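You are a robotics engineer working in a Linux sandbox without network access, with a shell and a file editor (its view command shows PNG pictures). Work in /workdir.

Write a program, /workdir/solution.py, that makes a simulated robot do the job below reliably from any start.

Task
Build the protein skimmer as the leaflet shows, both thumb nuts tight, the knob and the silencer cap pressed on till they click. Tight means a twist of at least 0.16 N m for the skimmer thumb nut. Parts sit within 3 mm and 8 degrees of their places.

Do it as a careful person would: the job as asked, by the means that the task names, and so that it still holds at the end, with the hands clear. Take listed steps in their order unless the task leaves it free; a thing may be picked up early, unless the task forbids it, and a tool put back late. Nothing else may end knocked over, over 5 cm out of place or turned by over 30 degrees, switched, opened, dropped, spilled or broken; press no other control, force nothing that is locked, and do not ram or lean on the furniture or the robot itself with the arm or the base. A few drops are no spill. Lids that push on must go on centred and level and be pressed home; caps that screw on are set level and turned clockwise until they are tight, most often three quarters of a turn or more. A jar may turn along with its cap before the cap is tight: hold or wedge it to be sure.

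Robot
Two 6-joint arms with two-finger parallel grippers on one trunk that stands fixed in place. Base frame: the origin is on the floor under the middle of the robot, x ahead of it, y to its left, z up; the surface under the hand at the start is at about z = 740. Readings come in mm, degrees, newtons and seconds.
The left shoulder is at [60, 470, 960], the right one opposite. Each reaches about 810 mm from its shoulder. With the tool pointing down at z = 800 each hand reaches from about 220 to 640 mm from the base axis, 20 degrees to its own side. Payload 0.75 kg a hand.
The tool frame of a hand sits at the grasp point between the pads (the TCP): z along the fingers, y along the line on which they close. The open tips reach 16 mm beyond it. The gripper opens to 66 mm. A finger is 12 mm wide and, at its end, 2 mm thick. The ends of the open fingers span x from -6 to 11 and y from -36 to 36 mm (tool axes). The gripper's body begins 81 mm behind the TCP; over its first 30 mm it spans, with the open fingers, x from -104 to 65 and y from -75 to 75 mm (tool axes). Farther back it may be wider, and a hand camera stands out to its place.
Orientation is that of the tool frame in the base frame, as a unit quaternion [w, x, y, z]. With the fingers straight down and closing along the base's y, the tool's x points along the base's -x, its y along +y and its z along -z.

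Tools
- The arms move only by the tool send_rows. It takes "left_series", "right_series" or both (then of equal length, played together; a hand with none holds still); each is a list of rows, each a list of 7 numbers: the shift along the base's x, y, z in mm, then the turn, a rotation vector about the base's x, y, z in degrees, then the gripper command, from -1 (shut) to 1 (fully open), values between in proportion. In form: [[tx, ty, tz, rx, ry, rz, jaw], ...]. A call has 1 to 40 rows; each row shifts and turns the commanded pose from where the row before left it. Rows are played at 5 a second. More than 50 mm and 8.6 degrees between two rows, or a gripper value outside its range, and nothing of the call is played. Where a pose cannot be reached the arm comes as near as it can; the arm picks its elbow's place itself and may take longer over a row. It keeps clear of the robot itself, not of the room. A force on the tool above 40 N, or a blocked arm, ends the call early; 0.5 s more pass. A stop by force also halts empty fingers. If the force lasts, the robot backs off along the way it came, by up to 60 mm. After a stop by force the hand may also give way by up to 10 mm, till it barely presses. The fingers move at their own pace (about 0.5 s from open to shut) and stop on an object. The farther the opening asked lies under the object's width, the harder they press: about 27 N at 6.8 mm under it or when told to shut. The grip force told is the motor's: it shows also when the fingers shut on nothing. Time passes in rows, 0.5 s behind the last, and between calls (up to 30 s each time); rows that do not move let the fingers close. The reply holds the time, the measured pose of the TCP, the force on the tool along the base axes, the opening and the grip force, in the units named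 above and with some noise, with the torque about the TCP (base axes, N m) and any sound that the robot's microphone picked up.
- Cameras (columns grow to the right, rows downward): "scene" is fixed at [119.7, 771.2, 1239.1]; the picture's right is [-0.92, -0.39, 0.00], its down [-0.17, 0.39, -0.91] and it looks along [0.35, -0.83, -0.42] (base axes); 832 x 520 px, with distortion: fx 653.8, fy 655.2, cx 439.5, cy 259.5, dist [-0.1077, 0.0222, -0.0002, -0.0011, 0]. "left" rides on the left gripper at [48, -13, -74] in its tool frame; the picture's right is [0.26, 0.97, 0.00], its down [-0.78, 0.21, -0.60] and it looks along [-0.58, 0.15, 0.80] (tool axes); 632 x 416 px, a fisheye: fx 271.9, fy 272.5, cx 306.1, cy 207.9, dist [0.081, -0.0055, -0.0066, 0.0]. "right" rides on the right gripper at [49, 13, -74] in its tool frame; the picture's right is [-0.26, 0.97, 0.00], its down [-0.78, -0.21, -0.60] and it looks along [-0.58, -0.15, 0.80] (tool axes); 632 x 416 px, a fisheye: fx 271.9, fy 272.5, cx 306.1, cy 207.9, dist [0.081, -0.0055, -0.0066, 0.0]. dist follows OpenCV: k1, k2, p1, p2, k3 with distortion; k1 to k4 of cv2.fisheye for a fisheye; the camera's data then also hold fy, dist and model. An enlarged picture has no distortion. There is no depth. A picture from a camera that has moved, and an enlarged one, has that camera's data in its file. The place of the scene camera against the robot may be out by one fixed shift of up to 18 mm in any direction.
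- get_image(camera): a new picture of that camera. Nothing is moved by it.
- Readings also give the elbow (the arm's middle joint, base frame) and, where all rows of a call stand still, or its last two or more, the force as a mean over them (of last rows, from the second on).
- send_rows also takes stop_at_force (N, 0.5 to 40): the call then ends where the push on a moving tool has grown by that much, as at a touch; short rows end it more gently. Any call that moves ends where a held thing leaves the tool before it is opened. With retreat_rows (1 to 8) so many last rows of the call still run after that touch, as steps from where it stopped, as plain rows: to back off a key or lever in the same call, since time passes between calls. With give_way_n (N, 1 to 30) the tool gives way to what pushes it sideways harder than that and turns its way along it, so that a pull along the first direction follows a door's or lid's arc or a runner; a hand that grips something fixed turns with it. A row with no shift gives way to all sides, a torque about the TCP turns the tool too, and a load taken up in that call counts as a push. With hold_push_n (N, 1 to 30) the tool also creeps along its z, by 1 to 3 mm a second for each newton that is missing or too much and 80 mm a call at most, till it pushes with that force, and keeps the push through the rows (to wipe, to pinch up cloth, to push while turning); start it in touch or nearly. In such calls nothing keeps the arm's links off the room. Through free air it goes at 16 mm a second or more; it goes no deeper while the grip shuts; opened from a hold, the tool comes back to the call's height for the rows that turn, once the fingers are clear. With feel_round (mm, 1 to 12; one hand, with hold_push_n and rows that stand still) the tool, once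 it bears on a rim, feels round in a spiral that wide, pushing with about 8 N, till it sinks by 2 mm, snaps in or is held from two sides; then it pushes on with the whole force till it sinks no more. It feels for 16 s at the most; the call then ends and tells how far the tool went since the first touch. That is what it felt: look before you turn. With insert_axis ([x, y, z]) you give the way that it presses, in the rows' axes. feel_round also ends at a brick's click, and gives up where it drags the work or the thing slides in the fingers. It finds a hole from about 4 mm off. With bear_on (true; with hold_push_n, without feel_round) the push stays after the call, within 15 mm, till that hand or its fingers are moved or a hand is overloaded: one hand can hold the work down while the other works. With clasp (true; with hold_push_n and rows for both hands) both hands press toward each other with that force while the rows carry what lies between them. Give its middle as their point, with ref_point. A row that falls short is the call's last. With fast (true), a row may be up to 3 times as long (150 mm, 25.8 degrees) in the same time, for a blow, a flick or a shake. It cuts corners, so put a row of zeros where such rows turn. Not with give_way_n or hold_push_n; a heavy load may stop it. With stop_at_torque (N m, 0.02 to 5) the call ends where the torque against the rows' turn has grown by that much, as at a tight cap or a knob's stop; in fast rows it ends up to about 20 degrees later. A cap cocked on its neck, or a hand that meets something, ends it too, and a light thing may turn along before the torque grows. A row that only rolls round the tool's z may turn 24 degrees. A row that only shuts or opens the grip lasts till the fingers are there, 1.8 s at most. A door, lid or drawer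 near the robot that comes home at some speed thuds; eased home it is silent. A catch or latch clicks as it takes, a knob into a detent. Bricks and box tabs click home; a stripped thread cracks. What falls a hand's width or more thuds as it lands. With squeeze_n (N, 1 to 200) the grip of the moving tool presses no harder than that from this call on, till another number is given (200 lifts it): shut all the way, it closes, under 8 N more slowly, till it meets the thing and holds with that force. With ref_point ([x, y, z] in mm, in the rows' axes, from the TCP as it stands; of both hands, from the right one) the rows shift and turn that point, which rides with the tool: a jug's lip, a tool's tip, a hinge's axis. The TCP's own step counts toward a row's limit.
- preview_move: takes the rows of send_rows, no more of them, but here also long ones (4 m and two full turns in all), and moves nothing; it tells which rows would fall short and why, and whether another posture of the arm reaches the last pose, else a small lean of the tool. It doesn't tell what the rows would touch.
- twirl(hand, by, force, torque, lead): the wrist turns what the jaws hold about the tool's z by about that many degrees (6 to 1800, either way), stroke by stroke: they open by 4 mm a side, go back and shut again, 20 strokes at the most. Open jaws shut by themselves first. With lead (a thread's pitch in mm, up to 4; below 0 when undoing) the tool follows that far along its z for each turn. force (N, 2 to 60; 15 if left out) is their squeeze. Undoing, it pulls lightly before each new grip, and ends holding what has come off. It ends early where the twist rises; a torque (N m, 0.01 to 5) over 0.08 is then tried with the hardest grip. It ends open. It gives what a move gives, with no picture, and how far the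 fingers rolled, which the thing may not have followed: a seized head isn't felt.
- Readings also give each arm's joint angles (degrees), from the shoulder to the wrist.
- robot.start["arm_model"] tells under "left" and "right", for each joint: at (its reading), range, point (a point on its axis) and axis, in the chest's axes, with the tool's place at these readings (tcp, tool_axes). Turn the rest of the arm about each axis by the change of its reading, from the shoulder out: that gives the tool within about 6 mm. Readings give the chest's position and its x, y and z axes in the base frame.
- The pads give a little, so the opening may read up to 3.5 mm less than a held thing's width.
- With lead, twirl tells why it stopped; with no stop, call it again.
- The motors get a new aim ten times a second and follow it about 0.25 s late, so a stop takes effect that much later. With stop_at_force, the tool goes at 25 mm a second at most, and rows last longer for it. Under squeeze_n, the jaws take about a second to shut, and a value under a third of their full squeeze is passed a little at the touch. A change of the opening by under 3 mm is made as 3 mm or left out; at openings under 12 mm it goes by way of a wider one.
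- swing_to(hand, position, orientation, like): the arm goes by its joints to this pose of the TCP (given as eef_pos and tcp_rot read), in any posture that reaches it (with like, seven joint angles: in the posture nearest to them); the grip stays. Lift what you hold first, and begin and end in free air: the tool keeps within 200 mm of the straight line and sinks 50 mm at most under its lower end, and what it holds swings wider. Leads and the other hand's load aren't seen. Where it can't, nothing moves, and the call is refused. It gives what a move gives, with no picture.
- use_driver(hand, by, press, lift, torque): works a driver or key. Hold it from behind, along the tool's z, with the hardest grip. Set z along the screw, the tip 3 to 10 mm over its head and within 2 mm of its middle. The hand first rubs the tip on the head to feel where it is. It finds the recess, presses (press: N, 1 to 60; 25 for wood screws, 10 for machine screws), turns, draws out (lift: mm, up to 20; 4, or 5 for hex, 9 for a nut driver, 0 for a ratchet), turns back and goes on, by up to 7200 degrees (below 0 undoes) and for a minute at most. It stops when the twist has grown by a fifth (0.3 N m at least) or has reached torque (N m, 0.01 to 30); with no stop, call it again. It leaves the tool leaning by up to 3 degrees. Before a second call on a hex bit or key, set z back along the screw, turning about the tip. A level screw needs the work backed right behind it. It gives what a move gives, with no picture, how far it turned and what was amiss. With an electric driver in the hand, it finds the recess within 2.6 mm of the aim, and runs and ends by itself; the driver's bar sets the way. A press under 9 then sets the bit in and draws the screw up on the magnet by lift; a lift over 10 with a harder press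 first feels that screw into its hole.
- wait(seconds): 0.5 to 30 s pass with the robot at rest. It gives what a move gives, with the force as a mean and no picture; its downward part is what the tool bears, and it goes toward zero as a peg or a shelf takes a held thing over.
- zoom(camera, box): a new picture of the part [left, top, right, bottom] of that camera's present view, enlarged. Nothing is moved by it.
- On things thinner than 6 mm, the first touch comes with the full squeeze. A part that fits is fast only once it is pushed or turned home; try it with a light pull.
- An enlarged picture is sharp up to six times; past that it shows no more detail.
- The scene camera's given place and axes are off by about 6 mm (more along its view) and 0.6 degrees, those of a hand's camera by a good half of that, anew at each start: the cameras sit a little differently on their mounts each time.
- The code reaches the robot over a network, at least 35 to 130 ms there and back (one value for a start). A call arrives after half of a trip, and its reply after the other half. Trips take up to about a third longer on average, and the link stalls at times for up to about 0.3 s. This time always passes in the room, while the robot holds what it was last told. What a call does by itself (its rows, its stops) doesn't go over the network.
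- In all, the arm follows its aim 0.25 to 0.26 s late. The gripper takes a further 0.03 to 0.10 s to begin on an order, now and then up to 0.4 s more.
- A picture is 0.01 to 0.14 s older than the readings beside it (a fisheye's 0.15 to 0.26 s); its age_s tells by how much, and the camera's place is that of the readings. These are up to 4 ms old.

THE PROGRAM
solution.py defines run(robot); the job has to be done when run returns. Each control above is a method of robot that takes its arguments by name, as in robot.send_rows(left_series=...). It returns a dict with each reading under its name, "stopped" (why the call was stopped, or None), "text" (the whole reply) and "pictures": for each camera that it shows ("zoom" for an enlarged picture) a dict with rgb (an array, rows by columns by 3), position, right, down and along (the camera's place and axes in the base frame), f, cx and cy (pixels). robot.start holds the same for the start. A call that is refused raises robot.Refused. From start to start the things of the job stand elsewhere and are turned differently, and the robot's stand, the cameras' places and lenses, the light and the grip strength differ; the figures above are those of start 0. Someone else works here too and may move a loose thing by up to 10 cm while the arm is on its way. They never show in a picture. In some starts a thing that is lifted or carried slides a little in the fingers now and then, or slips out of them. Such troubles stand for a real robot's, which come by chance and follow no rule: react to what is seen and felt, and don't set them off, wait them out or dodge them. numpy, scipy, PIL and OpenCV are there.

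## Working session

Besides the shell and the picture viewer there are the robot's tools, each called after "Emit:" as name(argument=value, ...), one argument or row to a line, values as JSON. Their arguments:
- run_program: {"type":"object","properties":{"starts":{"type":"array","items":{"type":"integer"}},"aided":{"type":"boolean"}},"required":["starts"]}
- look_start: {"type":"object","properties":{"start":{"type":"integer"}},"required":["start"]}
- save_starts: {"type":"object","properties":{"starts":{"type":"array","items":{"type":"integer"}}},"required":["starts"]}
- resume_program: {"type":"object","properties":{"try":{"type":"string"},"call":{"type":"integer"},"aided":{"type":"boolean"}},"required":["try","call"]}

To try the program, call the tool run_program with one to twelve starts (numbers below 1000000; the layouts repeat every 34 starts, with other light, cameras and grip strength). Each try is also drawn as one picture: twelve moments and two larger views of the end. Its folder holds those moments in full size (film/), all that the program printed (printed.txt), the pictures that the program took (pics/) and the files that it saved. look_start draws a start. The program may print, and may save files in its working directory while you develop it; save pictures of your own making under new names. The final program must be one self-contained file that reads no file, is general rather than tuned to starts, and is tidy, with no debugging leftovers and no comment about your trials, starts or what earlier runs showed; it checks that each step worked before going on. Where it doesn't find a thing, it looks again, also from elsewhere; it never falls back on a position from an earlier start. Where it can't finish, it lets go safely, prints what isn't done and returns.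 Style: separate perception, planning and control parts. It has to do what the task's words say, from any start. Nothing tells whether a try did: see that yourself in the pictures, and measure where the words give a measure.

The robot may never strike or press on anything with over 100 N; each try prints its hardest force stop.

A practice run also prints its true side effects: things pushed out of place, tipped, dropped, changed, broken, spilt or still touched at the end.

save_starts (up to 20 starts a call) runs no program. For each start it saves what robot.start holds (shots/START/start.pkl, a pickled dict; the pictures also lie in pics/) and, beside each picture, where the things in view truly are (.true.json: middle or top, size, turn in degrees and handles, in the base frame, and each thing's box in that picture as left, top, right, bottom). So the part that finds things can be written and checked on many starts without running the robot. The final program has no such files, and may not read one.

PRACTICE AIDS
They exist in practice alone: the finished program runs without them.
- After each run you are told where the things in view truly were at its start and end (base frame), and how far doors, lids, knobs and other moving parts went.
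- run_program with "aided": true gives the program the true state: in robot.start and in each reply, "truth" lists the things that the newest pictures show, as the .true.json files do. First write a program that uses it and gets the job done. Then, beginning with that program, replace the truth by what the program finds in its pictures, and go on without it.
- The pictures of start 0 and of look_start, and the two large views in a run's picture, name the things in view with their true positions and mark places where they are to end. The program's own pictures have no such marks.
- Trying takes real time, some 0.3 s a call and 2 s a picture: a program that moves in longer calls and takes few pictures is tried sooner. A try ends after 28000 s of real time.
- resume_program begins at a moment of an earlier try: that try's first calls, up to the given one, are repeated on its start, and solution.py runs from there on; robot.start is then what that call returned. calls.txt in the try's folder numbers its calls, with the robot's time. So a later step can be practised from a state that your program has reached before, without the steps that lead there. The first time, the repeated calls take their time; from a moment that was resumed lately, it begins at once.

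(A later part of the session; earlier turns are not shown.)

```bash
cd /workdir; cat exp/probe.py; cat src/j_work.py
```

```text
def main(r):
    now=r.start; rep=r.wait(seconds=0.5); log(rep['text'])
    s0=pickle.load(open('/workdir/runs/051_start156/log.pkl','rb'))[0]['rep']
    r.start=dict(s0,**{k:v for k,v in rep.items() if k!='pictures'})
    w=World(r); a=w.arms[1]; H=Hands(w,Planner(w))
    def pic(tag):
        rep=r.wait(seconds=0.5); z=r.zoom(camera='left',box=[245,130,365,250]); cv2.imwrite('p_%03d_%s.png'%(r.n,tag),z['pictures']['zoom']['rgb'][...,::-1])
        log('TRUTH',tag,[(t['centre'],t['yaw'],t['tilt']) for t in z.get('truth',[]) if any(k in t['name'] for k in ('silencer','air pipe','base'))])
    pic('start'); G=a.T.copy(); log('G',G[:3,3],G[:3,2],a.width)
    a.take(r.send_rows(right_series=[[0,0,0,0,0,0,0.485]])); a.opening=49; pic('released'); a.anchor(); G=a.T.copy()
    a.settle(raised(G,-1),.5,.8); a.squeeze(200); G1=a.T.copy(); a.move(raised(G1,4),1.3); log('lift',a.T[:3,3]-G1[:3,3],a.force); pic('lifted')
    a.move(raised(G1,1.5),1); log('down',a.T[:3,3]-G1[:3,3]); a.grip(49); pic('again')
    a.move(raised(G,18),5); a.grip(15); a.settle(raised(G,14),.4,1); pic('over')
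    try: H.sink(a,raised(G,9.3),30,35)
    except Stopped as e: log('stopped',e); a.relax()
    a.move(raised(G,20),3); pic('pushed')


# ======================================================================
# Control: taking parts, fitting them and pressing them home
# ======================================================================

HOVER, PECKS = 14.0, 14
VAR = [0.5, 0]  #D
STROKE, TIGHT = 156 * DEG, 0.18


def misfit(part, goal):
    """How far a part is from a pose: sideways and upward in mm, and its tilt in degrees."""
    offset = apply(inv(goal), part.T[:3, 3])
    turn = 0 if part.round else abs(wrap(yaw_of(part.T) - yaw_of(goal)))
    return norm(offset[:2]) + 50 * turn, offset[2], angle_between(part.T[:3, 2], goal[:3, 2]) / DEG


def lodged(part, seat, step):
    """Whether a part lies so deep all round that it must be in its last gate."""
    level, height, tilt = misfit(part, seat)
    return level < 6 and -5 < height + part.radius * math.sin(tilt * DEG) < step.gates[-1] - FINISHES[step.finish].hold


def grips(arm, thing):
    """Whether the fingers stand as far apart as they do on a part."""
    width = GRIPS[thing.kind].width
    return max(width - (12 if thing.kind == "foam" else 4.5), 1.5) < arm.width < width + 1.5


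def round_about(T):
    """Poses that the tool passes when it rolls once round."""
    return [spun(T, angle) for angle in SPINS[::9]]


def turn_path(arm, centre, angle):
    """Joint angles that take the tool clockwise round an upright axis."""
    axis, angles = pose(centre), np.linspace(0, angle, int(angle / (8 * DEG)) + 2)[1:]
    path = [arm.solve(spun(axis, -a) @ inv(axis) @ arm.T, limits=False) for a in angles]
    if any(q is None for q in path):
        raise Trouble(f"the {arm.side} arm cannot reach round the nut")
    return path


def tool_for(thing, T, up=0.0):
    """Where the tool must be for the part that it holds to stand at a pose."""
    return raised(T, up) @ inv(thing.frame.local)


class Insertion:
    """A held part finds its way through the gates of its seat."""

    def __init__(self, world, step):
        self.world, self.step, self.finish = world, step, FINISHES[step.finish]
        self.part, self.host = world.things[step.part], world.things[step.host]
        self.arm = world.holder(self.part)
        self.spin = self.part.round * (yaw_of(self.part.goal) - yaw_of(self.host.T))
        self.cameras = [world.eyes[self.arm]]

    @property
    def seat(self):
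        return self.host.T @ pose(self.step.seat, rot_z(self.spin))

    def tool(self, up, aside=(0, 0)):
        return tool_for(self.part, self.seat @ pose([*aside, up]))

    def poses(self):
        """Poses of the tool for which the other arm must leave room."""
        if self.step.finish == "screw":
            return round_about(self.tool(0))
        return [self.tool(self.step.gates[0] - 3 if self.step.finish == "slip on" else 0)]

    def offset(self):
        return apply(inv(self.seat), self.part.T[:3, 3])

    def measure(self, gate, slip):
        self.world.slipped(self.arm, self.part, slip)
        self.world.jostle(self.host, 1)
        self.world.measure(self.cameras, self.part, self.host, apply(self.seat, gate * EZ))
        log('  measured', self.offset(), 'tilt %.1f' % misfit(self.part, self.seat)[2], 'F', self.arm.force)  #D

    def peck(self, gate, aside):
        """Comes down on the opening once; gives where the part landed."""
        arm, seal = self.arm, self.step.finish == "slip on"
        arm.move(self.tool(gate + 4, aside), 4)
        arm.settle(self.tool(gate + 2.5, aside), 0.8, 2, 3)
        log('  aligned', aside, self.offset())  #D
        arm.move(self.tool(gate - 1.5, aside), 1.3)
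        landed = self.offset()[:2]
        log('  landed', self.offset(), arm.force)  #D
        for push in (1, 3 if seal else 6):
            if (seal or self.offset()[2] > gate - self.finish.depth) and norm(self.offset()[:2] - aside) < 2:
                arm.move(self.tool(self.offset()[2] - 2, aside), 1.0, push=push)
                log('  pushed', push, self.offset(), arm.force)  #D
        return landed

    def inside(self, gate, landed, count):
        """Whether the part is in a gate after so many pecks; it is measured if it has sunk, and now and then besides."""
        if self.offset()[2] < gate - self.finish.depth or count % 2:
            self.measure(gate, 0.8)
        level, height, tilt = misfit(self.part, self.seat)
        return level < self.finish.leeway and tilt < 1.2 * self.finish.leeway + 1 and height < gate - self.finish.depth

    def reach(self):
        return self.finish.leeway - 0.3

    def enter(self, gate):
        """Pecks where the opening most likely is, till the part is in it."""
        places = lattice(*[np.arange(-3, 3.1, 0.25)] * 2)
        places = places[np.linalg.norm(places, axis=1) < self.reach()]
        belief, drift = np.exp(-(places ** 2).sum(1) / 1.3), np.zeros(2)
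        for count in range(PECKS):
            aside = places[belief.argmax()] - drift
            landed = self.peck(gate, aside)
            if self.inside(gate, landed, count):
                return
            if self.offset()[2] > gate - self.finish.depth:
                belief *= 1 - 0.8 * np.exp(-((places - landed) ** 2).sum(1) / 1.3)
            drift += (np.clip(landed - aside, -2, 2) - drift) / min(count + 2, 4)
        raise Trouble(f"the {self.part.name} does not go in")


class InsertionOnLooseTube(Insertion):
    """A loose tube tilts under a seal that rests on its rim, so only pictures tell whether the two are in line."""

    def reach(self):
        return 0.1

    def inside(self, gate, landed, count):
        tube, upright = self.host.frame, self.host.frame.local[:3, :3]
        if norm(landed) > 1.3 + 0.07 * count and count % 3 < 2:
            return False
        self.world.estimate.loosen(tube, spreads(tilt=0.7))
        self.measure(gate, 0.8)
        level, height, tilt = misfit(self.part, self.seat)
        log('  tube', twist_between(pose((0, 0, 36), upright), tube.local) / U6, 'level %.2f' % level)  #D
        self.world.estimate.put(tube, tube.parent, pose(tube.local[:3, 3], upright), spreads(0.25, 0.15, 0.15, 0))
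        return level < 0.75 + 0.05 * count and height < gate + 0.3 and tilt < 4 + 0.3 * count


def insertion(world, step):
    return (InsertionOnLooseTube if step.loose_host else Insertion)(world, step)


class Hands:
    def __init__(self, world, planner):
        self.world, self.planner, self.estimate = world, planner, world.estimate

    def go(self, arm, q):
        """Goes to a posture, if there is a free way."""
        stations = None if q is None else self.planner.way(arm, q)
        if stations is not None:
            arm.swing(*stations)
        return stations is not None

    def go_home(self, arm):
        """Sends an arm home, after the other one if that bars its way."""
        other = self.world.other(arm)
        if not (self.go(arm, home_posture(arm)) or self.go(other, home_posture(other)) and self.go(arm, home_posture(arm))):
            raise Trouble(f"the {arm.side} arm finds no free way back")

    def travel(self, arm, T, *later):
        """Goes to a pose, first sending the other arm home if it is in the way there or at some later poses."""
        q = arm.solve(T, limits=False)
        if q is None or np.any(np.abs(q) > JOINT_ENDS):
            raise Trouble(f"the {arm.side} arm cannot reach there")
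        if self.planner.crowded(arm, [T, *later]) or not self.go(arm, q):
            self.go_home(self.world.other(arm))
            if not self.go(arm, q):
                raise Trouble(f"the {arm.side} arm finds no free way")

    def watch(self, arm, point, radius, *poses):
        """The cameras for work at a point, after the free hand has gone where it sees that point."""
        other = self.world.other(arm)
        postures = [q for q in (arm.angles, *(arm.solve(T, limits=False) for T in poses)) if q is not None]
        other.opening = Arm.OPEN
        for q in self.planner.viewpoints(other, point, postures, hidden_by=arm.bodies(arm.angles, arm.width), radius=radius)[:3]:
            if self.go(other, q):
                return [self.world.eyes[arm], self.world.eyes[other]]
        if not self.go(other, home_posture(other)) and self.planner.crowded(arm, poses):
            raise Trouble(f"the {other.side} arm is in the way")
        return [self.world.eyes[arm]]

    def back_off(self, arm):
        """Lifts a hand, with what it holds, straight up till it is above all that stands near."""
        held = self.world.held_by(arm)
        arm.relax()
        if not held and arm.width > arm.opening + 2:
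            arm.grip(min(arm.width + 10, Arm.OPEN))
        lowest = min([apply(arm.T, PADS)] + [thing.T[:3, 3] for thing in held], key=lambda point: point[2])
        near = Obstacles.of_things(self.planner.standing()).near(lowest, 45).points
        rise = max(near[:, 2].max(initial=TABLE_Z + 40) + 20 - lowest[2], 10)
        arm.follow(climb(arm.angles, forward(arm.angles)[2, 3] + rise, 8))

    def pick(self, thing, carry):
        arm, grip = carry.arm, GRIPS[thing.kind]
        log('pick', thing.name, arm.side, 'lean %.0f cost %.1f' % (math.degrees(math.atan2(-carry.grasp[2, 0], -carry.grasp[2, 2])), carry.cost))  #D
        self.reach(arm, thing, carry.grasp, open_width(thing))
        self.take_hold(arm, thing, carry.goal)
        arm.move(raised(arm.T, grip.lift), 7)

    def take_hold(self, arm, thing, goal):
        self.close_on(arm, thing)
        thing.goal = goal
        self.estimate.attach(thing.frame, arm.tool)
        self.estimate.loosen(thing.frame, spreads(0.8, 0.5, 1.5, 1.5), arm.T @ pose(PADS))
        arm.load = GRIPS[thing.kind].weight

    def close_on(self, arm, thing):
        arm.squeeze(GRIPS[thing.kind].force)
        log('  width', arm.width)  #D
        if not grips(arm, thing):
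            arm.grip(min(max(open_width(thing), arm.width + 10), Arm.OPEN))
            raise Trouble(f"the {thing.name} is not between the fingers")

    def reach(self, arm, thing, G, opening):
        """Makes sure from above that a part is where it should be, and lowers the fingers to a pose in its axes."""
        above = approach_height(thing, thing.T, G)
        arm.opening = max(opening, 45)
        self.travel(arm, over_grasp(thing.T, G, above), thing.T @ G)
        self.world.jostle(thing, 5)
        if not self.world.look(self.world.eyes[arm], thing):
            raise Trouble(f"the {thing.name} is not where it was")
        arm.opening = opening
        arm.move(over_grasp(thing.T, G, above - 17), 6)
        arm.settle(over_grasp(thing.T, G, above - 17), 1.5, 3)
        arm.move(thing.T @ G, 8)
        arm.settle(thing.T @ G, 0.7, 0.4 if GRIPS[thing.kind].wall else 0.8)
        log('  at', twist_between(thing.T @ G, arm.T) / U6)  #D
        if norm(twist_between(thing.T @ G, arm.T)[:3]) > 3:
            raise Trouble(f"the fingers met something at the {thing.name}")

    def feel_held(self, arm, thing, slip):
        self.world.slipped(arm, thing, slip)
        if not grips(arm, thing):
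            raise Trouble(f"the {thing.name} has left the fingers")

    def measure_held(self, arm, thing, slip):
        self.feel_held(arm, thing, slip)
        if not self.world.look(self.world.eyes[arm], thing, least=0.2 if thing.glassy else 0.3):
            raise Trouble(f"the {thing.name} is not seen in the fingers")

    def set_down(self, thing, by_feel=False):
        """Stands the held part on the table; if the base has swung in the fingers, the table lays it flat again."""
        arm, goal = self.world.holder(thing), thing.goal
        check = self.feel_held if by_feel or thing.kind == "base" else self.measure_held
        check(arm, thing, 1)
        self.travel(arm, tool_for(thing, goal, 25), tool_for(thing, goal))
        check(arm, thing, 1.5)
        arm.move(tool_for(thing, goal, 4), 8)
        arm.move(tool_for(thing, goal, -1), 2)
        self.release(arm, thing)
        tilt, yaw = round(tilt_of(goal) / DEG), math.atan2(thing.T[1, 2], thing.T[0, 2])
        rest = resting(thing.kind, tilt, thing.T[:2, 3], yaw if 0 < tilt < 180 else yaw_of(thing.T))
        self.estimate.put(thing.frame, None, rest, thing.standing_spread(3, rest))
        if not self.world.look(self.world.eyes[arm], thing):
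            raise Trouble(f"the {thing.name} does not stand where it was set down")

    def release(self, arm, thing, onto=None):
        """Opens the fingers, and rises straight over where they held a part."""
        if arm.push > 3 or arm.load:
            arm.load = 0.0
            arm.relax()
        self.estimate.attach(thing.frame, onto and onto.frame)
        clear = raised(arm.T, max(approach_height(thing, thing.T, inv(thing.T) @ arm.T), 25))
        arm.grip(open_width(thing))
        arm.move(clear, 8)

    def fit(self, step):
        """Brings the held part to its seat, and lets go of it there."""
        way_in = insertion(self.world, step)
        arm, part, host, tool, first = way_in.arm, way_in.part, way_in.host, way_in.tool, step.gates[0]
        self.measure_held(arm, part, 1)
        self.travel(arm, tool(first + HOVER))
        way_in.cameras = self.watch(arm, apply(way_in.seat, first * EZ), part.radius, *way_in.poses())
        self.world.jostle(host, 3)
        clicks = self.world.clicks()
        try:
            for gate in step.gates:
                self.sink(arm, tool(gate + HOVER), 0, 10, near=5)
                way_in.measure(gate, 1.5 if gate == first else 0.5)
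                if VAR[1]: break  #D
                way_in.enter(gate)
            if step.finish == "screw":
                self.stroke(arm, part.T[:3, 3])
            elif step.finish != "slip on":
                self.sink(arm, tool(0), 0 if part.kind == "foam" else 5, 25 if step.finish == "press" else 15)
        except Trouble:
            log('  in fit:', traceback.format_exc().split('\n')[-2])  #D
            if not lodged(part, way_in.seat, step):
                raise
        part.secured = step.finish == "set" or (step.finish == "click" and self.world.clicks() > clicks)
        if VAR[1]: arm.move(tool(step.gates[0] + 2), 2); arm.settle(tool(step.gates[0] + 1, VAR[1]), 0.5, 1); VAR[1] = 0  #D
        self.leave(arm, step, way_in.cameras)

    def put_in_line(self, step, height):
        """A part that was pushed stands in line with its seat and not below it, however the push has bent the arm."""
        part, host = self.world.things[step.part], self.world.things[step.host]
        seat = pose(step.seat, rot_z(yaw_of(part.T) - yaw_of(host.T)))
        self.estimate.put(part.frame, host.frame, raised(seat, max(height, 0)), spreads(0.5, 1.5, min(2, 60 / part.height), 0))

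    def leave(self, arm, step, cameras):
        """Lets go of a part at its seat, and measures how it has come to rest."""
        part, host = self.world.things[step.part], self.world.things[step.host]
        self.release(arm, part, host)
        part.pushes = 0
        if step.finish == "slip on":
            self.estimate.put(part.frame, host.frame, raised(pose(step.seat), step.gates[0] - 2), spreads(0.7, 2, 5, 0))
        elif step.finish == "press":
            self.put_in_line(step, misfit(part, host.T @ pose(step.seat))[1])
        self.world.jostle(part, 6)
        self.world.measure(cameras, part, host, apply(host.T, step.seat))
        log('FITTED', part.name, apply(inv(host.T @ pose(step.seat)), part.T[:3, 3]), 'tilt %.1f' % misfit(part, host.T)[2], part.secured)  #D

    def straighten(self, step):
        """Takes hold of a seal that hangs askew on the rim and turns it level there; gives whether a hand could."""
        part, host = self.world.things[step.part], self.world.things[step.host]
        rim = raised(host.T @ pose(step.seat), step.gates[0] + (1 if step.loose_host else -1.5))
        level = pose(rim[:3, 3], turn_onto(part.T[:3, 2], rim[:3, 2]) @ part.T[:3, :3])
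        _, arm, G, level = self.planner.levelling(part, level)
        if arm is None:
            return False
        log('straighten', part.name, arm.side)  #D
        on_host = inv(host.T) @ level
        self.travel(arm, over_grasp(part.T, G, approach_height(part, part.T, G)), part.T @ G, level @ G)
        cameras = self.watch(arm, part.T[:3, 3], part.radius, part.T @ G, level @ G, raised(level @ G, 25))
        self.reach(arm, part, G, open_width(part))
        self.take_hold(arm, part, host.T @ on_host)
        pulled = shifted(part.goal, 1.5 * unit((apply(arm.T, PADS) - part.T[:3, 3]) * [1, 1, 0]))
        start, twist = part.T, twist_between(part.T, pulled)
        poses = [tool_for(part, nudged(start, twist * share)) for share in np.linspace(0, 1, 9)]
        arm.follow([q for A, B in zip(poses, poses[1:]) for q in arm.straight(A, B, 3)])
        log('  levelled', apply(inv(host.T @ pose(step.seat)), part.T[:3, 3]), arm.force)  #D
        way_in = insertion(self.world, step)
        way_in.cameras = cameras
        way_in.measure(step.gates[0], 2)
        if step.loose_host or norm(way_in.offset()[:2]) > 1.7:
            way_in.enter(step.gates[0])
        else:
            arm.move(raised(poses[-1], -1), 1.0, push=2)
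        self.leave(arm, step, cameras)
        return True

    def sink(self, arm, T, least, most, near=0.7):
        """Goes down to a pose, pushing harder while it is held back, and ends with the least force or with a click."""
        push, stride, drift, clicks = 0.0, 6.0, np.zeros(2), self.world.clicks()
        for _ in range(40):
            left = arm.T[2, 3] - T[2, 3]
            if self.world.clicks() > clicks or push > most or (left < near + arm.push / 15 and arm.push >= least) or left < -3:
                break
            step = np.clip(left, 0.8, stride)
            arm.move(shifted(T, [*-drift, left - step]), min(2.6, step / 2), push=push)
            drift = np.clip(0.8 * drift + 0.4 * (arm.T - T)[:2, 3], -1.5, 1.5)
            log('  sink', push, arm.T[:3, 3] - T[:3, 3], arm.force)  #D
            if left < 1.5 or arm.T[2, 3] - T[2, 3] > left - 0.5 * step:
                push, stride = push + 5, 2.0
            else:
                stride = min(2 * stride, 4 if push else 10)
        if arm.push:
            arm.relax()

    def push(self, step):
        """Pushes a part down to its seat with the fingertips."""
        part, host = self.world.things[step.part], self.world.things[step.host]
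        seat = pose(step.seat, rot_z(yaw_of(part.T) - yaw_of(host.T)))
        _, arm, G, _ = self.planner.push(part, host.T @ seat)
        if arm is None:
            raise Trouble(f"no hand can push the {part.name}")
        proud = misfit(part, host.T @ seat)[1]
        log('push', part.name, arm.side, 'lean %.0f' % math.degrees(math.atan2(-G[2, 0], -G[2, 2])))  #D
        arm.opening, top = ledge(part)
        self.travel(arm, raised(host.T @ seat @ G, proud + 22), host.T @ seat @ G)
        cameras = self.watch(arm, part.T[:3, 3], part.radius, host.T @ seat @ G)
        arm.move(raised(host.T @ seat @ G, proud + 5), 6)
        self.world.measure(cameras, part, host, part.T[:3, 3])
        astray = apply(part.T, top * EZ) - apply(host.T @ seat, top * EZ)
        aim = shifted(host.T @ seat @ G, np.clip(astray * [1, 1, 0] * (1 + part.pushes % 3) / 2, -1.5, 1.5))
        arm.settle(raised(aim, proud + 2.5), 0.4, 1)
        clicks, (least, most) = self.world.clicks(), FINISHES[step.finish].forces
        try:
            self.sink(arm, aim, min(least + 5 * part.pushes, most), most)
        except Stopped:
            log('  in push: stopped')  #D
            arm.relax()
        pushed_to = (arm.T @ inv(G))[2, 3] - (host.T @ seat)[2, 3]
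        part.secured |= self.world.clicks() > clicks if step.finish == "click" else abs(pushed_to) < 3
        part.pushes += 1
        self.put_in_line(step, pushed_to)
        arm.move(raised(host.T @ seat @ G, proud + 24), 8)
        self.world.jostle(part, 5)
        self.world.measure(cameras, part, host, part.T[:3, 3])
        log('PUSHED', part.name, apply(inv(host.T @ seat), part.T[:3, 3]), 'tilt %.1f' % misfit(part, host.T @ seat)[2], part.secured, 'to %.1f' % pushed_to)  #D

    def stroke(self, arm, stud):
        """Turns a held nut clockwise as far as the wrist goes; gives False if a rising twist stopped it."""
        try:
            arm.follow(turn_path(arm, stud, max(STROKE - arm.angles[5], 0)), push=2, stop_at_torque=0.14)
        except Stopped:
            return False
        return True

    def screw(self, step):
        """Runs a nut down its stud, stroke by stroke, and twists it tight."""
        nut, base = self.world.things[step.part], self.world.things[step.host]

        def first_grasp(arm):
            return pose(nut.T[:3, 3]) @ grasp(nut, arm.azimuth(nut.T[:3, 3]) + STROKE, 0)

        def grip_anew():
            """Lets go, measures the nut and takes it with the wrist turned back; gives its height over the seat."""
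            arm.grip(open_width(nut))
            arm.relax()
            self.estimate.loosen(nut.frame, spreads(0, 1))
            self.world.jostle(base, 10)
            self.world.measure(cameras, nut, base, nut.T[:3, 3])
            log('  nut', nut.frame.local[:3, 3], base.T[:2, 3], '%.1f' % (yaw_of(base.T) / DEG), np.array(idle))  #D
            arm.swing(arm.solve(first_grasp(arm), limits=False))
            arm.settle(first_grasp(arm), 0.7, 0.8)
            self.close_on(arm, nut)
            return misfit(nut, base.T @ pose(step.seat))[1]

        arm = min(self.world.arms, key=lambda arm: posture_cost(arm.solve(raised(first_grasp(arm), 30))))
        log('screw', nut.name, arm.side)  #D
        arm.opening = open_width(nut)
        self.travel(arm, raised(first_grasp(arm), 30), *round_about(first_grasp(arm)))
        cameras = self.watch(arm, nut.T[:3, 3], nut.radius, *round_about(first_grasp(arm)))
        arm.follow(turn_path(arm, nut.T[:3, 3], 30 * DEG))
        idle = [arm.torque[2]]
        self.reach(arm, nut, inv(nut.T) @ first_grasp(arm), open_width(nut))
        self.close_on(arm, nut)
        for _ in range(12):
            free = self.stroke(arm, nut.T[:3, 3])
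            idle += [arm.torque[2]] * free
            if grip_anew() < 2 and not free:
                twists = []
                while len(twists) < 4 and sum(twist > TIGHT for twist in twists) < 2:
                    arm.follow(turn_path(arm, nut.T[:3, 3], 15 * DEG), push=3)
                    twists.append(arm.torque[2] - np.median(idle))
                log('  twists', np.array(twists), arm.width)  #D
                nut.secured = max(twists) > TIGHT
            if nut.secured:
                break
        self.release(arm, nut, base)
        self.world.jostle(base, 10)
        self.world.measure(cameras, nut, base, nut.T[:3, 3])
```

```bash
cd /workdir; cat src/k_job.py; grep -n -A14 "^FINISHES" src/c_parts.py; grep -n -A32 "^LEAFLET" src/c_parts.py; grep -n -B1 -A16 "^class Finish\|^class Step" src/c_parts.py
```

```text
# ======================================================================
# Control: looking round
# ======================================================================

FINDING_ORDER = ("base", "seal board", "pipe stand", "cone plate", "cup lid", "bubble plate", "collection cup", "pump",
                 "knob", "silencer cap", "first nut", "second nut", "silencer", "foam", "large seal", "small seal",
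                 "body tube", "neck tube")
SURVEYS = ([(360, 450), (600, 450), (480, 360), (600, 270), (600, 90), (480, 180), (360, 90), (360, 270)],
           [(330, 360), (480, 520), (680, 380), (480, 270), (640, 180), (480, 40), (330, 0), (330, 180)])
TOLERANCES = np.array([3, 3, 8])
VANTAGES = ((390, 0, 0), (330, 0.7, -1), (330, -0.6, 1), (360, 0.35, 0.8), (360, -0.3, -0.8))


class Scout:
    """Takes the hands' cameras to where they find things."""

    def __init__(self, world, hands):
        self.world, self.hands, self.estimate = world, hands, world.estimate

    def overlook(self, arm, point, vantage):
        """Brings a camera over a point, if that can be done."""
        distance, around, roll = vantage
        q = overlook(arm, point, distance, around * arm.sign, roll * arm.sign)
        if q is None:
            return False
        if not self.world.held_by(arm):
            arm.opening = Arm.OPEN
        try:
            self.hands.travel(arm, arm.pose_at(q))
        except Trouble:
            return False
        return True

    def cameras_over(self, point, most=3):
        """One after the other, cameras that have just been brought over a point."""
        arms = sorted(self.world.arms, key=lambda arm: norm(point - arm.origin))
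        visits = (self.world.eyes[arm] for arm in arms for vantage in VANTAGES if self.overlook(arm, point, vantage))
        return itertools.islice(visits, most)

    def cameras_beside(self, point, radius):
        """One after the other, the two cameras, each just brought to where it sees a point from the side."""
        for arm in self.world.arms:
            self.hands.go_home(arm)
            yield from self.hands.watch(arm, point, radius)[1:]

    def view(self, camera, point, half):
        return View(camera, self.world.picture(camera, point + lattice((-half, half), (-half, half), [0])))

    def calibrate(self):
        """Finds the base, and learns the errors of both arms by looking at it from several sides."""
        base, middle = self.world.things["base"], np.array([480, 0, TABLE_Z])
        for arm in self.world.arms:
            arm.anchor()
        for arm in self.world.arms:
            self.hands.go_home(arm)
            self.find_fingers(arm)
        if not any(self.find_base(camera, self.view(camera, middle, 200)) for camera in self.cameras_over(middle, 8)):
            raise Trouble("the base is not found")
        for arm in self.world.arms:
            sightings = (vantage for vantage in VANTAGES if self.overlook(arm, base.T[:3, 3] + 50 * EZ, vantage)
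                         and self.world.look(self.world.eyes[arm], base, least=0.4))
            if len(list(itertools.islice(sightings, 4))) < 2:
                raise Trouble(f"the {arm.side} camera does not make out the base")
            self.hands.go_home(arm)
            log('offsets', arm.joints.offsets / DEG)  #D

    def find_fingers(self, arm):
        """Learns how a camera sits on its hand; the wrist rolls till the fingers show against a plain ground."""
        fits = []
        for roll in (0, 0.5, -0.5, -1):
            if not fits or self.hands.go(arm, home_posture(arm) + [0, 0, 0, 0, 0, roll * arm.sign]):
                fits.append(self.world.fit_fingers(arm))
            if fits[-1].quality > 0.91:
                break
        self.world.accept(self.world.eyes[arm], max(fits, key=lambda fit: fit.quality), arm.tool)

    def find_base(self, camera, view):
        """Locates the base with a camera whose errors are not known yet."""
        base, fits = self.world.things["base"], []
        for _, T in Chart(self.world, [view]).guesses(base):
            self.estimate.put(base.frame, None, T, base.standing_spread(15))
            fits.append((self.world.fit(camera, view.picture, base.solids, base.frame), T))
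        fit, T = max(fits, key=lambda entry: entry[0].quality, default=(None, None))
        if fit and fit.quality > 0.42:
            self.estimate.put(base.frame, None, T, base.standing_spread(60))
            self.world.accept(camera, fit, base.frame)
            base.located = True
        return base.located

    def missing(self):
        return [thing.name for thing in self.world.things.values() if not thing.located]

    def find_missing(self, views):
        """Locates what some views show of the missing things; gives whether none is missing now."""
        for name in FINDING_ORDER:
            if not self.world.things[name].located:
                Chart(self.world, views).find(self.world.things[name])
        return not self.missing()

    def survey(self):
        """Looks over the whole table, if need be twice, till nothing is missing."""
        views = []
        for points, vantage in zip(SURVEYS, VANTAGES[::3]):
            for arm in self.world.arms:
                for point in np.array([(x, y * arm.sign, TABLE_Z) for x, y in points]):
                    if self.overlook(arm, point, vantage):
                        views.append(self.view(self.world.eyes[arm], point, 165))
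            self.world.table = Chart(self.world, views).table()
            if self.find_missing(views):
                return
        raise Lost(f"not found: {', '.join(self.missing())}")

    def sees(self, thing):
        """Whether a thing shows about where it is thought to be."""
        self.world.jostle(thing, 20)
        return any(self.world.look(camera, thing, least=0.36 if thing.glassy else 0.45)
                   for camera in self.cameras_over(thing.T[:3, 3], 2))

    def check_skimmer(self, doubted):
        """Locates the base anew with all that is on it, but not by a part that is in doubt; it may have been moved."""
        base = self.world.things["base"]
        mark = self.world.marks(doubted, base)[0]
        self.estimate.loosen(base.frame, spreads(35, 0, 0, 10))
        around = base.T[:3, 3] + lattice((-170, 170), (-170, 170), [40])
        if not any(self.world.look(camera, mark, around=around, least=0.4) for camera in self.cameras_over(mark.T[:3, 3], 5)):
            self.search(base)
        self.world.jostle(base, 5)

    def inspect(self):
        """Measures what shows of the built skimmer anew from two sides; gives the steps whose parts are out of place."""
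        base, parts = self.world.things["base"], [self.world.things[step.part] for step in LEAFLET]
        shown = [part for step, part in zip(LEAFLET, parts) if step.finish != "slip on"]
        for part in shown:
            self.estimate.loosen(part.frame, spreads(0.5, 0.5, min(2, 60 / part.height), 0))
        for camera in self.cameras_beside(base.T[:3, 3] + 170 * EZ, 60):
            self.world.look(camera, base, *shown[:3], least=0.4)
            self.world.look(camera, *shown[3:], around=base.T[:3, 3] + lattice((-70, 70), (-70, 70), (125, 265)), least=0.4)
        log('INSPECT', *['%s %.1f/%.1f/%.0f' % (s.part, *misfit(p, self.world.things[s.host].T @ pose(s.seat))) for s, p in zip(LEAFLET, parts)])  #D
        return [step for step, part in zip(LEAFLET, parts)
                if np.any(misfit(part, self.world.things[step.host].T @ pose(step.seat)) > TOLERANCES)]

    def finds_at_seat(self, step):
        """Looks for a part all along the way into its seat; a seal may also hang askew on the rim."""
        part, host = self.world.things[step.part], self.world.things[step.host]
        reach, views = part.radius + 25, []
        around = apply(host.T, step.seat + lattice((-reach, reach), (-reach, reach), (-15, step.gates[0] + part.height)))
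        for camera in self.cameras_beside(apply(host.T, step.seat + step.gates[0] * EZ), part.radius):
            self.world.look(camera, *self.world.marks(part, host))
            views.append(View(camera, self.world.picture(camera, around)))
        seat, chart = host.T @ pose(step.seat), Chart(self.world, views)
        guesses = [raised(seat, up) for up in np.linspace(0, step.gates[0], int(step.gates[0] / 9) + 2)]
        if step.finish == "slip on":
            guesses += [seat @ pose((step.gates[0] - 4) * EZ, rot_z(spin) @ rot_y(tilt * DEG))
                        for tilt, spins in ((22, SPINS[::12]), (46, SPINS[::6])) for spin in spins]
        spread = spreads(2, 3, min(60 / part.height, 8), 0)
        quality, T = max((chart.test(part.solids, T, spread) for T in guesses), key=lambda tested: tested[0])
        log('  at seat', part.name, '%.2f' % quality, np.array(misfit(SimpleNamespace(T=T, round=True), seat)))  #D
        if quality > (0.38 if part.glassy else 0.48):
            self.estimate.put(part.frame, host.frame, inv(host.T) @ T, spread / 2)
            part.located = True
            return True
        return False

    def search(self, thing):
        """Looks for a thing round where it last was, and then everywhere."""
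        self.world.lose(thing)
        point, views = thing.T[:3, 3], []
        for camera in self.cameras_over(point):
            views.append(self.view(camera, point, 165))
            if self.find_missing(views):
                return
        self.survey()


# ======================================================================
# The job
# ======================================================================

class Job:
    ATTEMPTS = 12

    def __init__(self, world):
        self.world, self.things = world, world.things
        self.planner = Planner(world)
        self.hands = Hands(world, self.planner)
        self.scout = Scout(world, self.hands)
        self.left = list(LEAFLET)

    def run(self):
        self.scout.calibrate()
        self.scout.survey()
        checkpoint(self.world, 'surveyed')  #D
        self.make_room()
        self.build(LEAFLET)
        self.left = self.scout.inspect()

    def build(self, steps):
        self.planner.reserved = [(self.things["base"], self.things["base"].T)]
        for step in steps:
            checkpoint(self.world, '%d %s' % (LEAFLET.index(step), step.part))  #D
            if step.part == "first nut":
                self.pair_nuts(self.things["base"].T)
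            self.insist(self.things[step.part], lambda: self.advance(step), step)
            self.left.remove(step)
        checkpoint(self.world, 'end')  #D

    def insist(self, thing, advance, step=None):
        """Repeats the next thing to do for a part till it is done, and sets right what goes wrong on the way."""
        upset, attempts = False, 0
        while attempts < self.ATTEMPTS:
            attempts += 1
            try:
                if upset:
                    self.recover(thing, step)
                    upset = False
                if advance():
                    return
            except Trouble as trouble:
                print(f"{trouble}; looking again")
                log('TROUBLE', trouble)  #D
                upset, attempts = True, attempts + 5 * isinstance(trouble, Lost)
        raise Trouble(f"the {thing.name} could not be put in its place")

    def recover(self, thing, step):
        """Gets the hands clear, and finds out where the skimmer and a part are now."""
        arm = self.world.holder(thing)
        if arm and not grips(arm, thing):
            self.world.lose(thing)
            arm = None
        for each in self.world.arms:
            self.hands.back_off(each)
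        if arm:
            self.world.slipped(arm, thing, 4)
        if thing is not self.things["base"]:
            self.scout.check_skimmer(thing)
        if not arm:
            at_seat = step and norm((thing.T[:3, 3] - apply(self.things[step.host].T, step.seat))[:2]) < 50
            if not (self.scout.finds_at_seat(step) if at_seat else thing.located and self.scout.sees(thing)):
                self.scout.search(thing)
            self.stand_up(thing)

    def stand_up(self, thing):
        """Puts a part that has fallen over back on its foot, if it can stand by itself."""
        for _ in range(3):
            if thing.steady and thing.kind in FALLEN_TILTS and toppled(thing.T):
                self.shift(thing, lambda: self.planner.righting(thing))

    def take(self, thing, carry):
        if carry.arm is None:
            hindrance = self.planner.hindrance(thing)
            if hindrance:
                self.set_aside(hindrance, away_from=thing)
            raise Trouble(f"no hand could get at the {thing.name}")
        self.hands.pick(thing, carry)

    def shift(self, thing, plan):
        """Carries a part to another place on the table."""
        if not self.world.holder(thing):
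            self.take(thing, plan())
        self.hands.set_down(thing)
        return True

    def set_aside(self, thing, away_from=None):
        self.insist(thing, lambda: self.shift(thing, lambda: self.planner.aside(thing, away_from)))

    def make_room(self):
        """Brings the base to where both hands work well.

        Loose parts are first cleared from there, and those that need an upright hand go to the arm that will fit them."""
        base, place = self.things["base"], self.planner.work_place()
        if place is None:
            raise Trouble("there is no place for the base within reach")
        log('place', place[:2, 3], '%.0f' % (yaw_of(place) / DEG), 'from', base.T[:2, 3], '%.0f' % (yaw_of(base.T) / DEG))  #D
        self.planner.reserved = [(base, place)]
        for thing in self.planner.in_the_way(place):
            if thing.kind != "thumb nut":
                self.set_aside(thing)
        for nut, stud in self.pair_nuts(place):
            arm = self.planner.nearest_arm(stud)
            if arm is not self.planner.nearest_arm(nut.T[:3, 3]) or nut in self.planner.in_the_way(place):
                self.hand_over(nut, arm)
        ring, neck = self.things["small seal"], apply(place, LEAFLET[0].seat)
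        if norm((neck - self.planner.nearest_arm(ring.T[:3, 3]).origin)[:2]) > UPRIGHT_REACH:
            self.hand_over(ring, self.planner.nearest_arm(neck))
        for thing in self.planner.in_the_way(place):
            self.set_aside(thing)
        if norm(twist_between(base.T, place) / spreads(8, 8, 5, 5)) > 1:
            self.insist(base, lambda: self.shift(base, lambda: self.planner.carry(base, base.T, place)))

    def pair_nuts(self, place):
        """Gives each stud of the base at a place the nut that lies on its side."""
        first, second, studs = self.things["first nut"], self.things["second nut"], apply(place, STUDS)
        if (studs[0] - studs[1])[1] * (first.T - second.T)[1, 3] < 0:
            first.name, second.name = second.name, first.name
            self.things.update({nut.name: nut for nut in (first, second)})
        return zip((self.things["first nut"], self.things["second nut"]), studs)

    def hand_over(self, part, arm):
        """Passes a part to an arm's side as far as that can be done; on the way it may rest where the base is to stand."""
        def hop():
            if not self.world.holder(part):
                carry = self.planner.route(part, place)[0]
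                if carry.arm is None:
                    return True
                self.hands.pick(part, carry)
            self.hands.set_down(part)
            return norm((part.T - place)[:2, 3]) < 15

        place, reserved = self.planner.handy_place(part, arm), self.planner.reserved
        if place is not None:
            self.planner.reserved = []
            self.insist(part, hop)
            self.planner.reserved = reserved

    def advance(self, step):
        """Does what a part needs next; gives True once it is seen to sit fast in its place."""
        part, host = self.things[step.part], self.things[step.host]
        _, height, tilt = misfit(part, host.T @ pose(step.seat))
        if part.frame.parent is not host.frame:
            self.bring(step)
        elif self.astray(step):
            self.set_right(step)
        elif step.finish == "screw":
            if part.secured:
                return True
            self.hands.screw(step)
        elif not part.secured or height > np.clip(0.8 + 0.25 * part.pushes, 1.4, 2.7) or tilt > 6:
            self.hands.push(step)
        else:
            return True
        return False

    def astray(self, step):
        """Whether a part that was let go at its seat lies neither squarely over it nor in it."""
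        part, seat = self.things[step.part], self.things[step.host].T @ pose(step.seat)
        level, _, tilt = misfit(part, seat)
        return not ((level < 2.2 and tilt < 7) or lodged(part, seat, step))

    def set_right(self, step):
        """Mends a part that lies astray. Lifted, it could take its host along: so that comes last, after a second look."""
        level, height, _ = misfit(self.things[step.part], self.things[step.host].T @ pose(step.seat))
        caught = step.finish == "slip on" and level < 6 and height < step.gates[0] - 0.5
        if not (caught and self.hands.straighten(step)):
            self.scout.finds_at_seat(step)
            if self.astray(step):
                self.bring(step)

    def bring(self, step):
        """Takes a part from where it is to its seat, passing it on over the table where one grasp will not do."""
        part, host = self.things[step.part], self.things[step.host]
        low = step.gates[0] - 2 if step.finish == "slip on" else 0
        goal, rise = raised(pose(step.seat), low), step.gates[0] + HOVER - low
        if self.world.holder(part):
            self.reconsider(part, host.T @ goal, rise)
        while not self.world.holder(part):
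            carry, arrives = self.planner.route(part, host.T @ goal, rise, [0] if step.finish == "screw" else None)
            self.take(part, carry)
            if not arrives:
                self.set_aside(part)
        self.hands.fit(step)

    def reconsider(self, part, goal, rise):
        """Plans anew for a part that is still held after a failure; a grasp that is unfit, or keeps failing, is given up."""
        goal = self.planner.as_held(part, goal, rise)
        part.retries += 1
        log('reconsider', part.name, goal is not None, part.retries)  #D
        if part.steady and (goal is None or part.retries % 3 == 0):
            self.put_away(self.world.holder(part))
        elif goal is not None:
            part.goal = goal

    def put_away(self, arm):
        """Stands whatever a hand still holds on the table."""
        for thing in self.world.held_by(arm):
            place = self.planner.unload(thing)
            if place is None:
                raise Trouble(f"there is no free place for the {thing.name}")
            thing.goal = place
            self.hands.set_down(thing, by_feel=True)

    def park(self):
        """Leaves both hands empty and clear of the work, as far as that can be done."""
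        for action, arm in itertools.product((self.hands.back_off, self.put_away, self.hands.go_home), self.world.arms):
            try:
                action(arm)
            except (Trouble, arm.robot.Refused) as trouble:
                print(trouble)


def run(robot):
    job = Job(World(robot))
    try:
        job.run()
    except (Trouble, robot.Refused) as trouble:
        print(f"Giving up: {trouble}")
    job.park()
    print(f"Not done: {', '.join(step.part for step in job.left)}" if job.left else "The skimmer is built.")
137:FINISHES = {"set": Finish(2.2, 5, (5, 15)), "press": Finish(2.2, 5, (30, 35)), "click": Finish(0.4, 1.9, (30, 35)),
138-            "slip on": Finish(0.8, 1.5, (20, 30), 0.3), "screw": Finish(0.4, 1.9)}
139-
140-
141-class Step(NamedTuple):
142-    """A part goes to a seat in its host's axes; the gates are the heights above the seat at which it must enter."""
143-    part: str
144-    host: str
145-    seat: tuple
146-    gates: tuple
147-    finish: str = "set"
148-    loose_host: bool = False
149-
150-
151-LEAFLET = [
151:LEAFLET = [
152-    Step("large seal", "base", (0, -10, 12), (11,), "slip on"),
153-    Step("pump", "base", (0, -10, 12), (11,)),
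154-    Step("bubble plate", "pump", (0, 0, 40), (16,)),
155-    Step("body tube", "base", (0, -10, 17), (47, 6)),
156-    Step("cone plate", "base", (0, -10, 127), (17,)),
157-    Step("first nut", "base", (-66, -10, 135), (9,), "screw"),
158-    Step("second nut", "base", (66, -10, 135), (9,), "screw"),
159-    Step("air pipe", "base", (-46, 36, 12), (123, 14), "press"),
160-    Step("outlet pipe", "base", (46, 36, 12), (123, 14), "press"),
161-    Step("silencer", "air pipe", (0, 0, 133), (12,)),
162-    Step("knob", "outlet pipe", (0, 0, 138), (12,), "click"),
163-    Step("foam", "silencer", (0, 0, 16), (19.6,)),
164-    Step("silencer cap", "silencer", (0, 0, 27), (21, 8.6), "click"),
165-    Step("neck tube", "cone plate", (0, 0, 36), (14,)),
166-    Step("small seal", "neck tube", (0, 0, 14), (49.6,), "slip on", loose_host=True),
167-    Step("collection cup", "neck tube", (0, 0, 19), (44.6,)),
168-    Step("cup lid", "collection cup", (0, 0, 53.2), (6.5,), "press"),
169-]
170-STUDS = [step.seat for step in LEAFLET if step.finish == "screw"]
127-
128:class Finish(NamedTuple):
129-    """How deep and how near the middle a part lies once it has entered, the least and most force that push it home,
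130-    and the depth from which it stays by itself."""
131-    depth: float
132-    leeway: float
133-    forces: tuple = ()
134-    hold: float = 2.0
135-
136-
137-FINISHES = {"set": Finish(2.2, 5, (5, 15)), "press": Finish(2.2, 5, (30, 35)), "click": Finish(0.4, 1.9, (30, 35)),
138-            "slip on": Finish(0.8, 1.5, (20, 30), 0.3), "screw": Finish(0.4, 1.9)}
139-
140-
141:class Step(NamedTuple):
142-    """A part goes to a seat in its host's axes; the gates are the heights above the seat at which it must enter."""
143-    part: str
144-    host: str
145-    seat: tuple
146-    gates: tuple
147-    finish: str = "set"
148-    loose_host: bool = False
149-
150-
151-LEAFLET = [
152-    Step("large seal", "base", (0, -10, 12), (11,), "slip on"),
153-    Step("pump", "base", (0, -10, 12), (11,)),
154-    Step("bubble plate", "pump", (0, 0, 40), (16,)),
155-    Step("body tube", "base", (0, -10, 17), (47, 6)),
156-    Step("cone plate", "base", (0, -10, 127), (17,)),
157-    Step("first nut", "base", (-66, -10, 135), (9,), "screw"),
```

```bash
cd /workdir; for r in runs/050_start* runs/051_start*; do echo $r; grep -E "FITTED (adj|knob|sil.*cap|.*knob)|PUSHED (sil.*cap|.*knob)" $r/dbg.txt | cut -c1-140; done; cat tools/final.sh tools/mk.sh; cat exp/full.py
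```

```text
runs/050_start148
936 1351| FITTED knob [-0.57  1.58  0.72] tilt 0.5 True
1011 1440| FITTED silencer cap [-0.07 -0.05  0.25] tilt 0.4 True
runs/050_start149
913 1368| FITTED knob [-0.32  0.68  2.16] tilt 0.6 False
934 1390| PUSHED knob [ 0.22 -0.13  0.98] tilt 0.3 True to 0.9
1027 1506| FITTED silencer cap [-0.26 -0.27  1.4 ] tilt 0.4 False
1047 1535| PUSHED silencer cap [-0.05  0.04  0.41] tilt 0.3 True to 0.2
runs/050_start150
903 1310| FITTED knob [-1.07  0.48  1.65] tilt 0.9 False
923 1329| PUSHED knob [-0.26  0.86  0.56] tilt 1.0 True to 1.0
1002 1422| FITTED silencer cap [-0.01  0.02  0.28] tilt 0.2 True
runs/050_start151
922 1359| FITTED knob [0.36 0.63 0.18] tilt 0.6 True
994 1449| FITTED silencer cap [0.24 0.23 1.43] tilt 0.2 False
1013 1470| PUSHED silencer cap [0.16 0.05 0.18] tilt 0.1 True to 0.1
runs/050_start152
878 1285| FITTED knob [-0.26  0.38  1.95] tilt 0.3 False
899 1307| PUSHED knob [0.85 0.61 0.59] tilt 0.1 True to 0.6
976 1405| FITTED silencer cap [0.45 0.14 1.36] tilt 0.4 False
998 1434| PUSHED silencer cap [0.09 0.04 0.22] tilt 0.1 True to 0.2
runs/050_start153
885 1321| FITTED knob [-0.33 -0.89  1.85] tilt 0.4 False
904 1346| PUSHED knob [0.47 0.62 0.38] tilt 0.8 True to 0.4
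971 1426| FITTED silencer cap [-0.42 -0.27  1.53] tilt 0.3 False
991 1446| PUSHED silencer cap [-0.08  0.02  0.33] tilt 0.2 True to 0.1
runs/050_start154
895 1275| FITTED knob [-1.21  1.1   0.99] tilt 0.2 True
967 1362| FITTED silencer cap [-0.43 -0.61  1.48] tilt 0.2 False
989 1389| PUSHED silencer cap [-0.07 -0.04  0.13] tilt 0.2 True to 0.7
runs/050_start155
896 1339| FITTED knob [-0.31  0.97  2.  ] tilt 0.1 False
917 1367| PUSHED knob [-0.3   0.94  0.86] tilt 0.1 True to 0.5
995 1468| FITTED silencer cap [-0.04  0.08  0.24] tilt 0.2 True
runs/051_start156
878 1315| FITTED knob [-0.47  0.04  1.73] tilt 0.1 False
901 1340| PUSHED knob [0.1  0.31 0.74] tilt 0.1 True to 0.5
988 1443| FITTED silencer cap [-0.32  0.14  1.45] tilt 0.2 False
1009 1469| PUSHED silencer cap [ 0.04 -0.01  0.35] tilt 0.1 True to 0.1
runs/051_start157
884 1339| FITTED knob [-0.13  0.42  1.92] tilt 0.3 False
903 1360| PUSHED knob [0.19 0.17 0.56] tilt 0.2 True to 0.3
983 1460| FITTED silencer cap [0.58 0.07 1.42] tilt 0.4 False
1005 1484| PUSHED silencer cap [ 0.01 -0.07  0.16] tilt 0.5 True to 0.1
runs/051_start158
937 1372| FITTED knob [ 0.13 -0.37  1.9 ] tilt 0.1 False
956 1396| PUSHED knob [-0.09 -0.36  0.59] tilt 0.3 True to 0.3
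1023 1478| FITTED silencer cap [0.41 0.18 1.42] tilt 0.2 False
1042 1498| PUSHED silencer cap [ 0.18 -0.    0.23] tilt 0.3 True to 0.5
runs/051_start159
934 1359| FITTED knob [0.1  0.57 0.61] tilt 0.3 True
1011 1455| FITTED silencer cap [-0.18 -0.09  1.38] tilt 0.4 False
1035 1479| PUSHED silencer cap [-0.09  0.01  0.22] tilt 0.2 True to 0.5
runs/051_start166
860 1295| FITTED knob [-0.1   0.38  1.89] tilt 0.4 False
882 1319| PUSHED knob [0.51 0.52 0.89] tilt 0.3 True to 0.5
959 1418| FITTED silencer cap [-0.73 -0.99  1.14] tilt 0.4 False
978 1444| PUSHED silencer cap [ 0.14 -0.29  0.59] tilt 0.2 True to 0.3
runs/051_start167
927 1334| FITTED knob [-0.5   0.48  0.63] tilt 0.0 True
1003 1426| FITTED silencer cap [-0.33 -0.1   1.38] tilt 0.3 False
1026 1456| PUSHED silencer cap [-0.06 -0.05  0.13] tilt 0.1 True to 0.3
runs/051_start170
897 1359| FITTED knob [-0.07  0.25  2.03] tilt 0.2 False
918 1382| PUSHED knob [0.07 0.42 0.78] tilt 0.3 True to 0.9
988 1480| FITTED silencer cap [0.12 0.14 1.55] tilt 0.2 False
1008 1507| PUSHED silencer cap [0.1  0.13 0.24] tilt 0.3 True to 0.4
runs/051_start176
895 1339| FITTED knob [-0.5   0.55  1.07] tilt 0.5 True
966 1424| FITTED silencer cap [0.31 0.1  1.45] tilt 0.4 False
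989 1453| PUSHED silencer cap [0.11 0.11 0.05] tilt 0.4 True to 0.4
cd /workdir; cat src/*.py | grep -v '#D$' > solution.py
cd /workdir; cat src/*.py exp/common.py "$@" > solution.py
def main(r):
    import builtins
    def say(*a,**k):
        builtins.print(*a,**k)
        if 'file' not in k and str(a[0]).startswith(('Giving','Not done','The skimmer is')): log('GAVE UP' if str(a[0])[0]!='T' else 'ALL DONE',*a)
    globals()['print']=say
    real_run(r)
```

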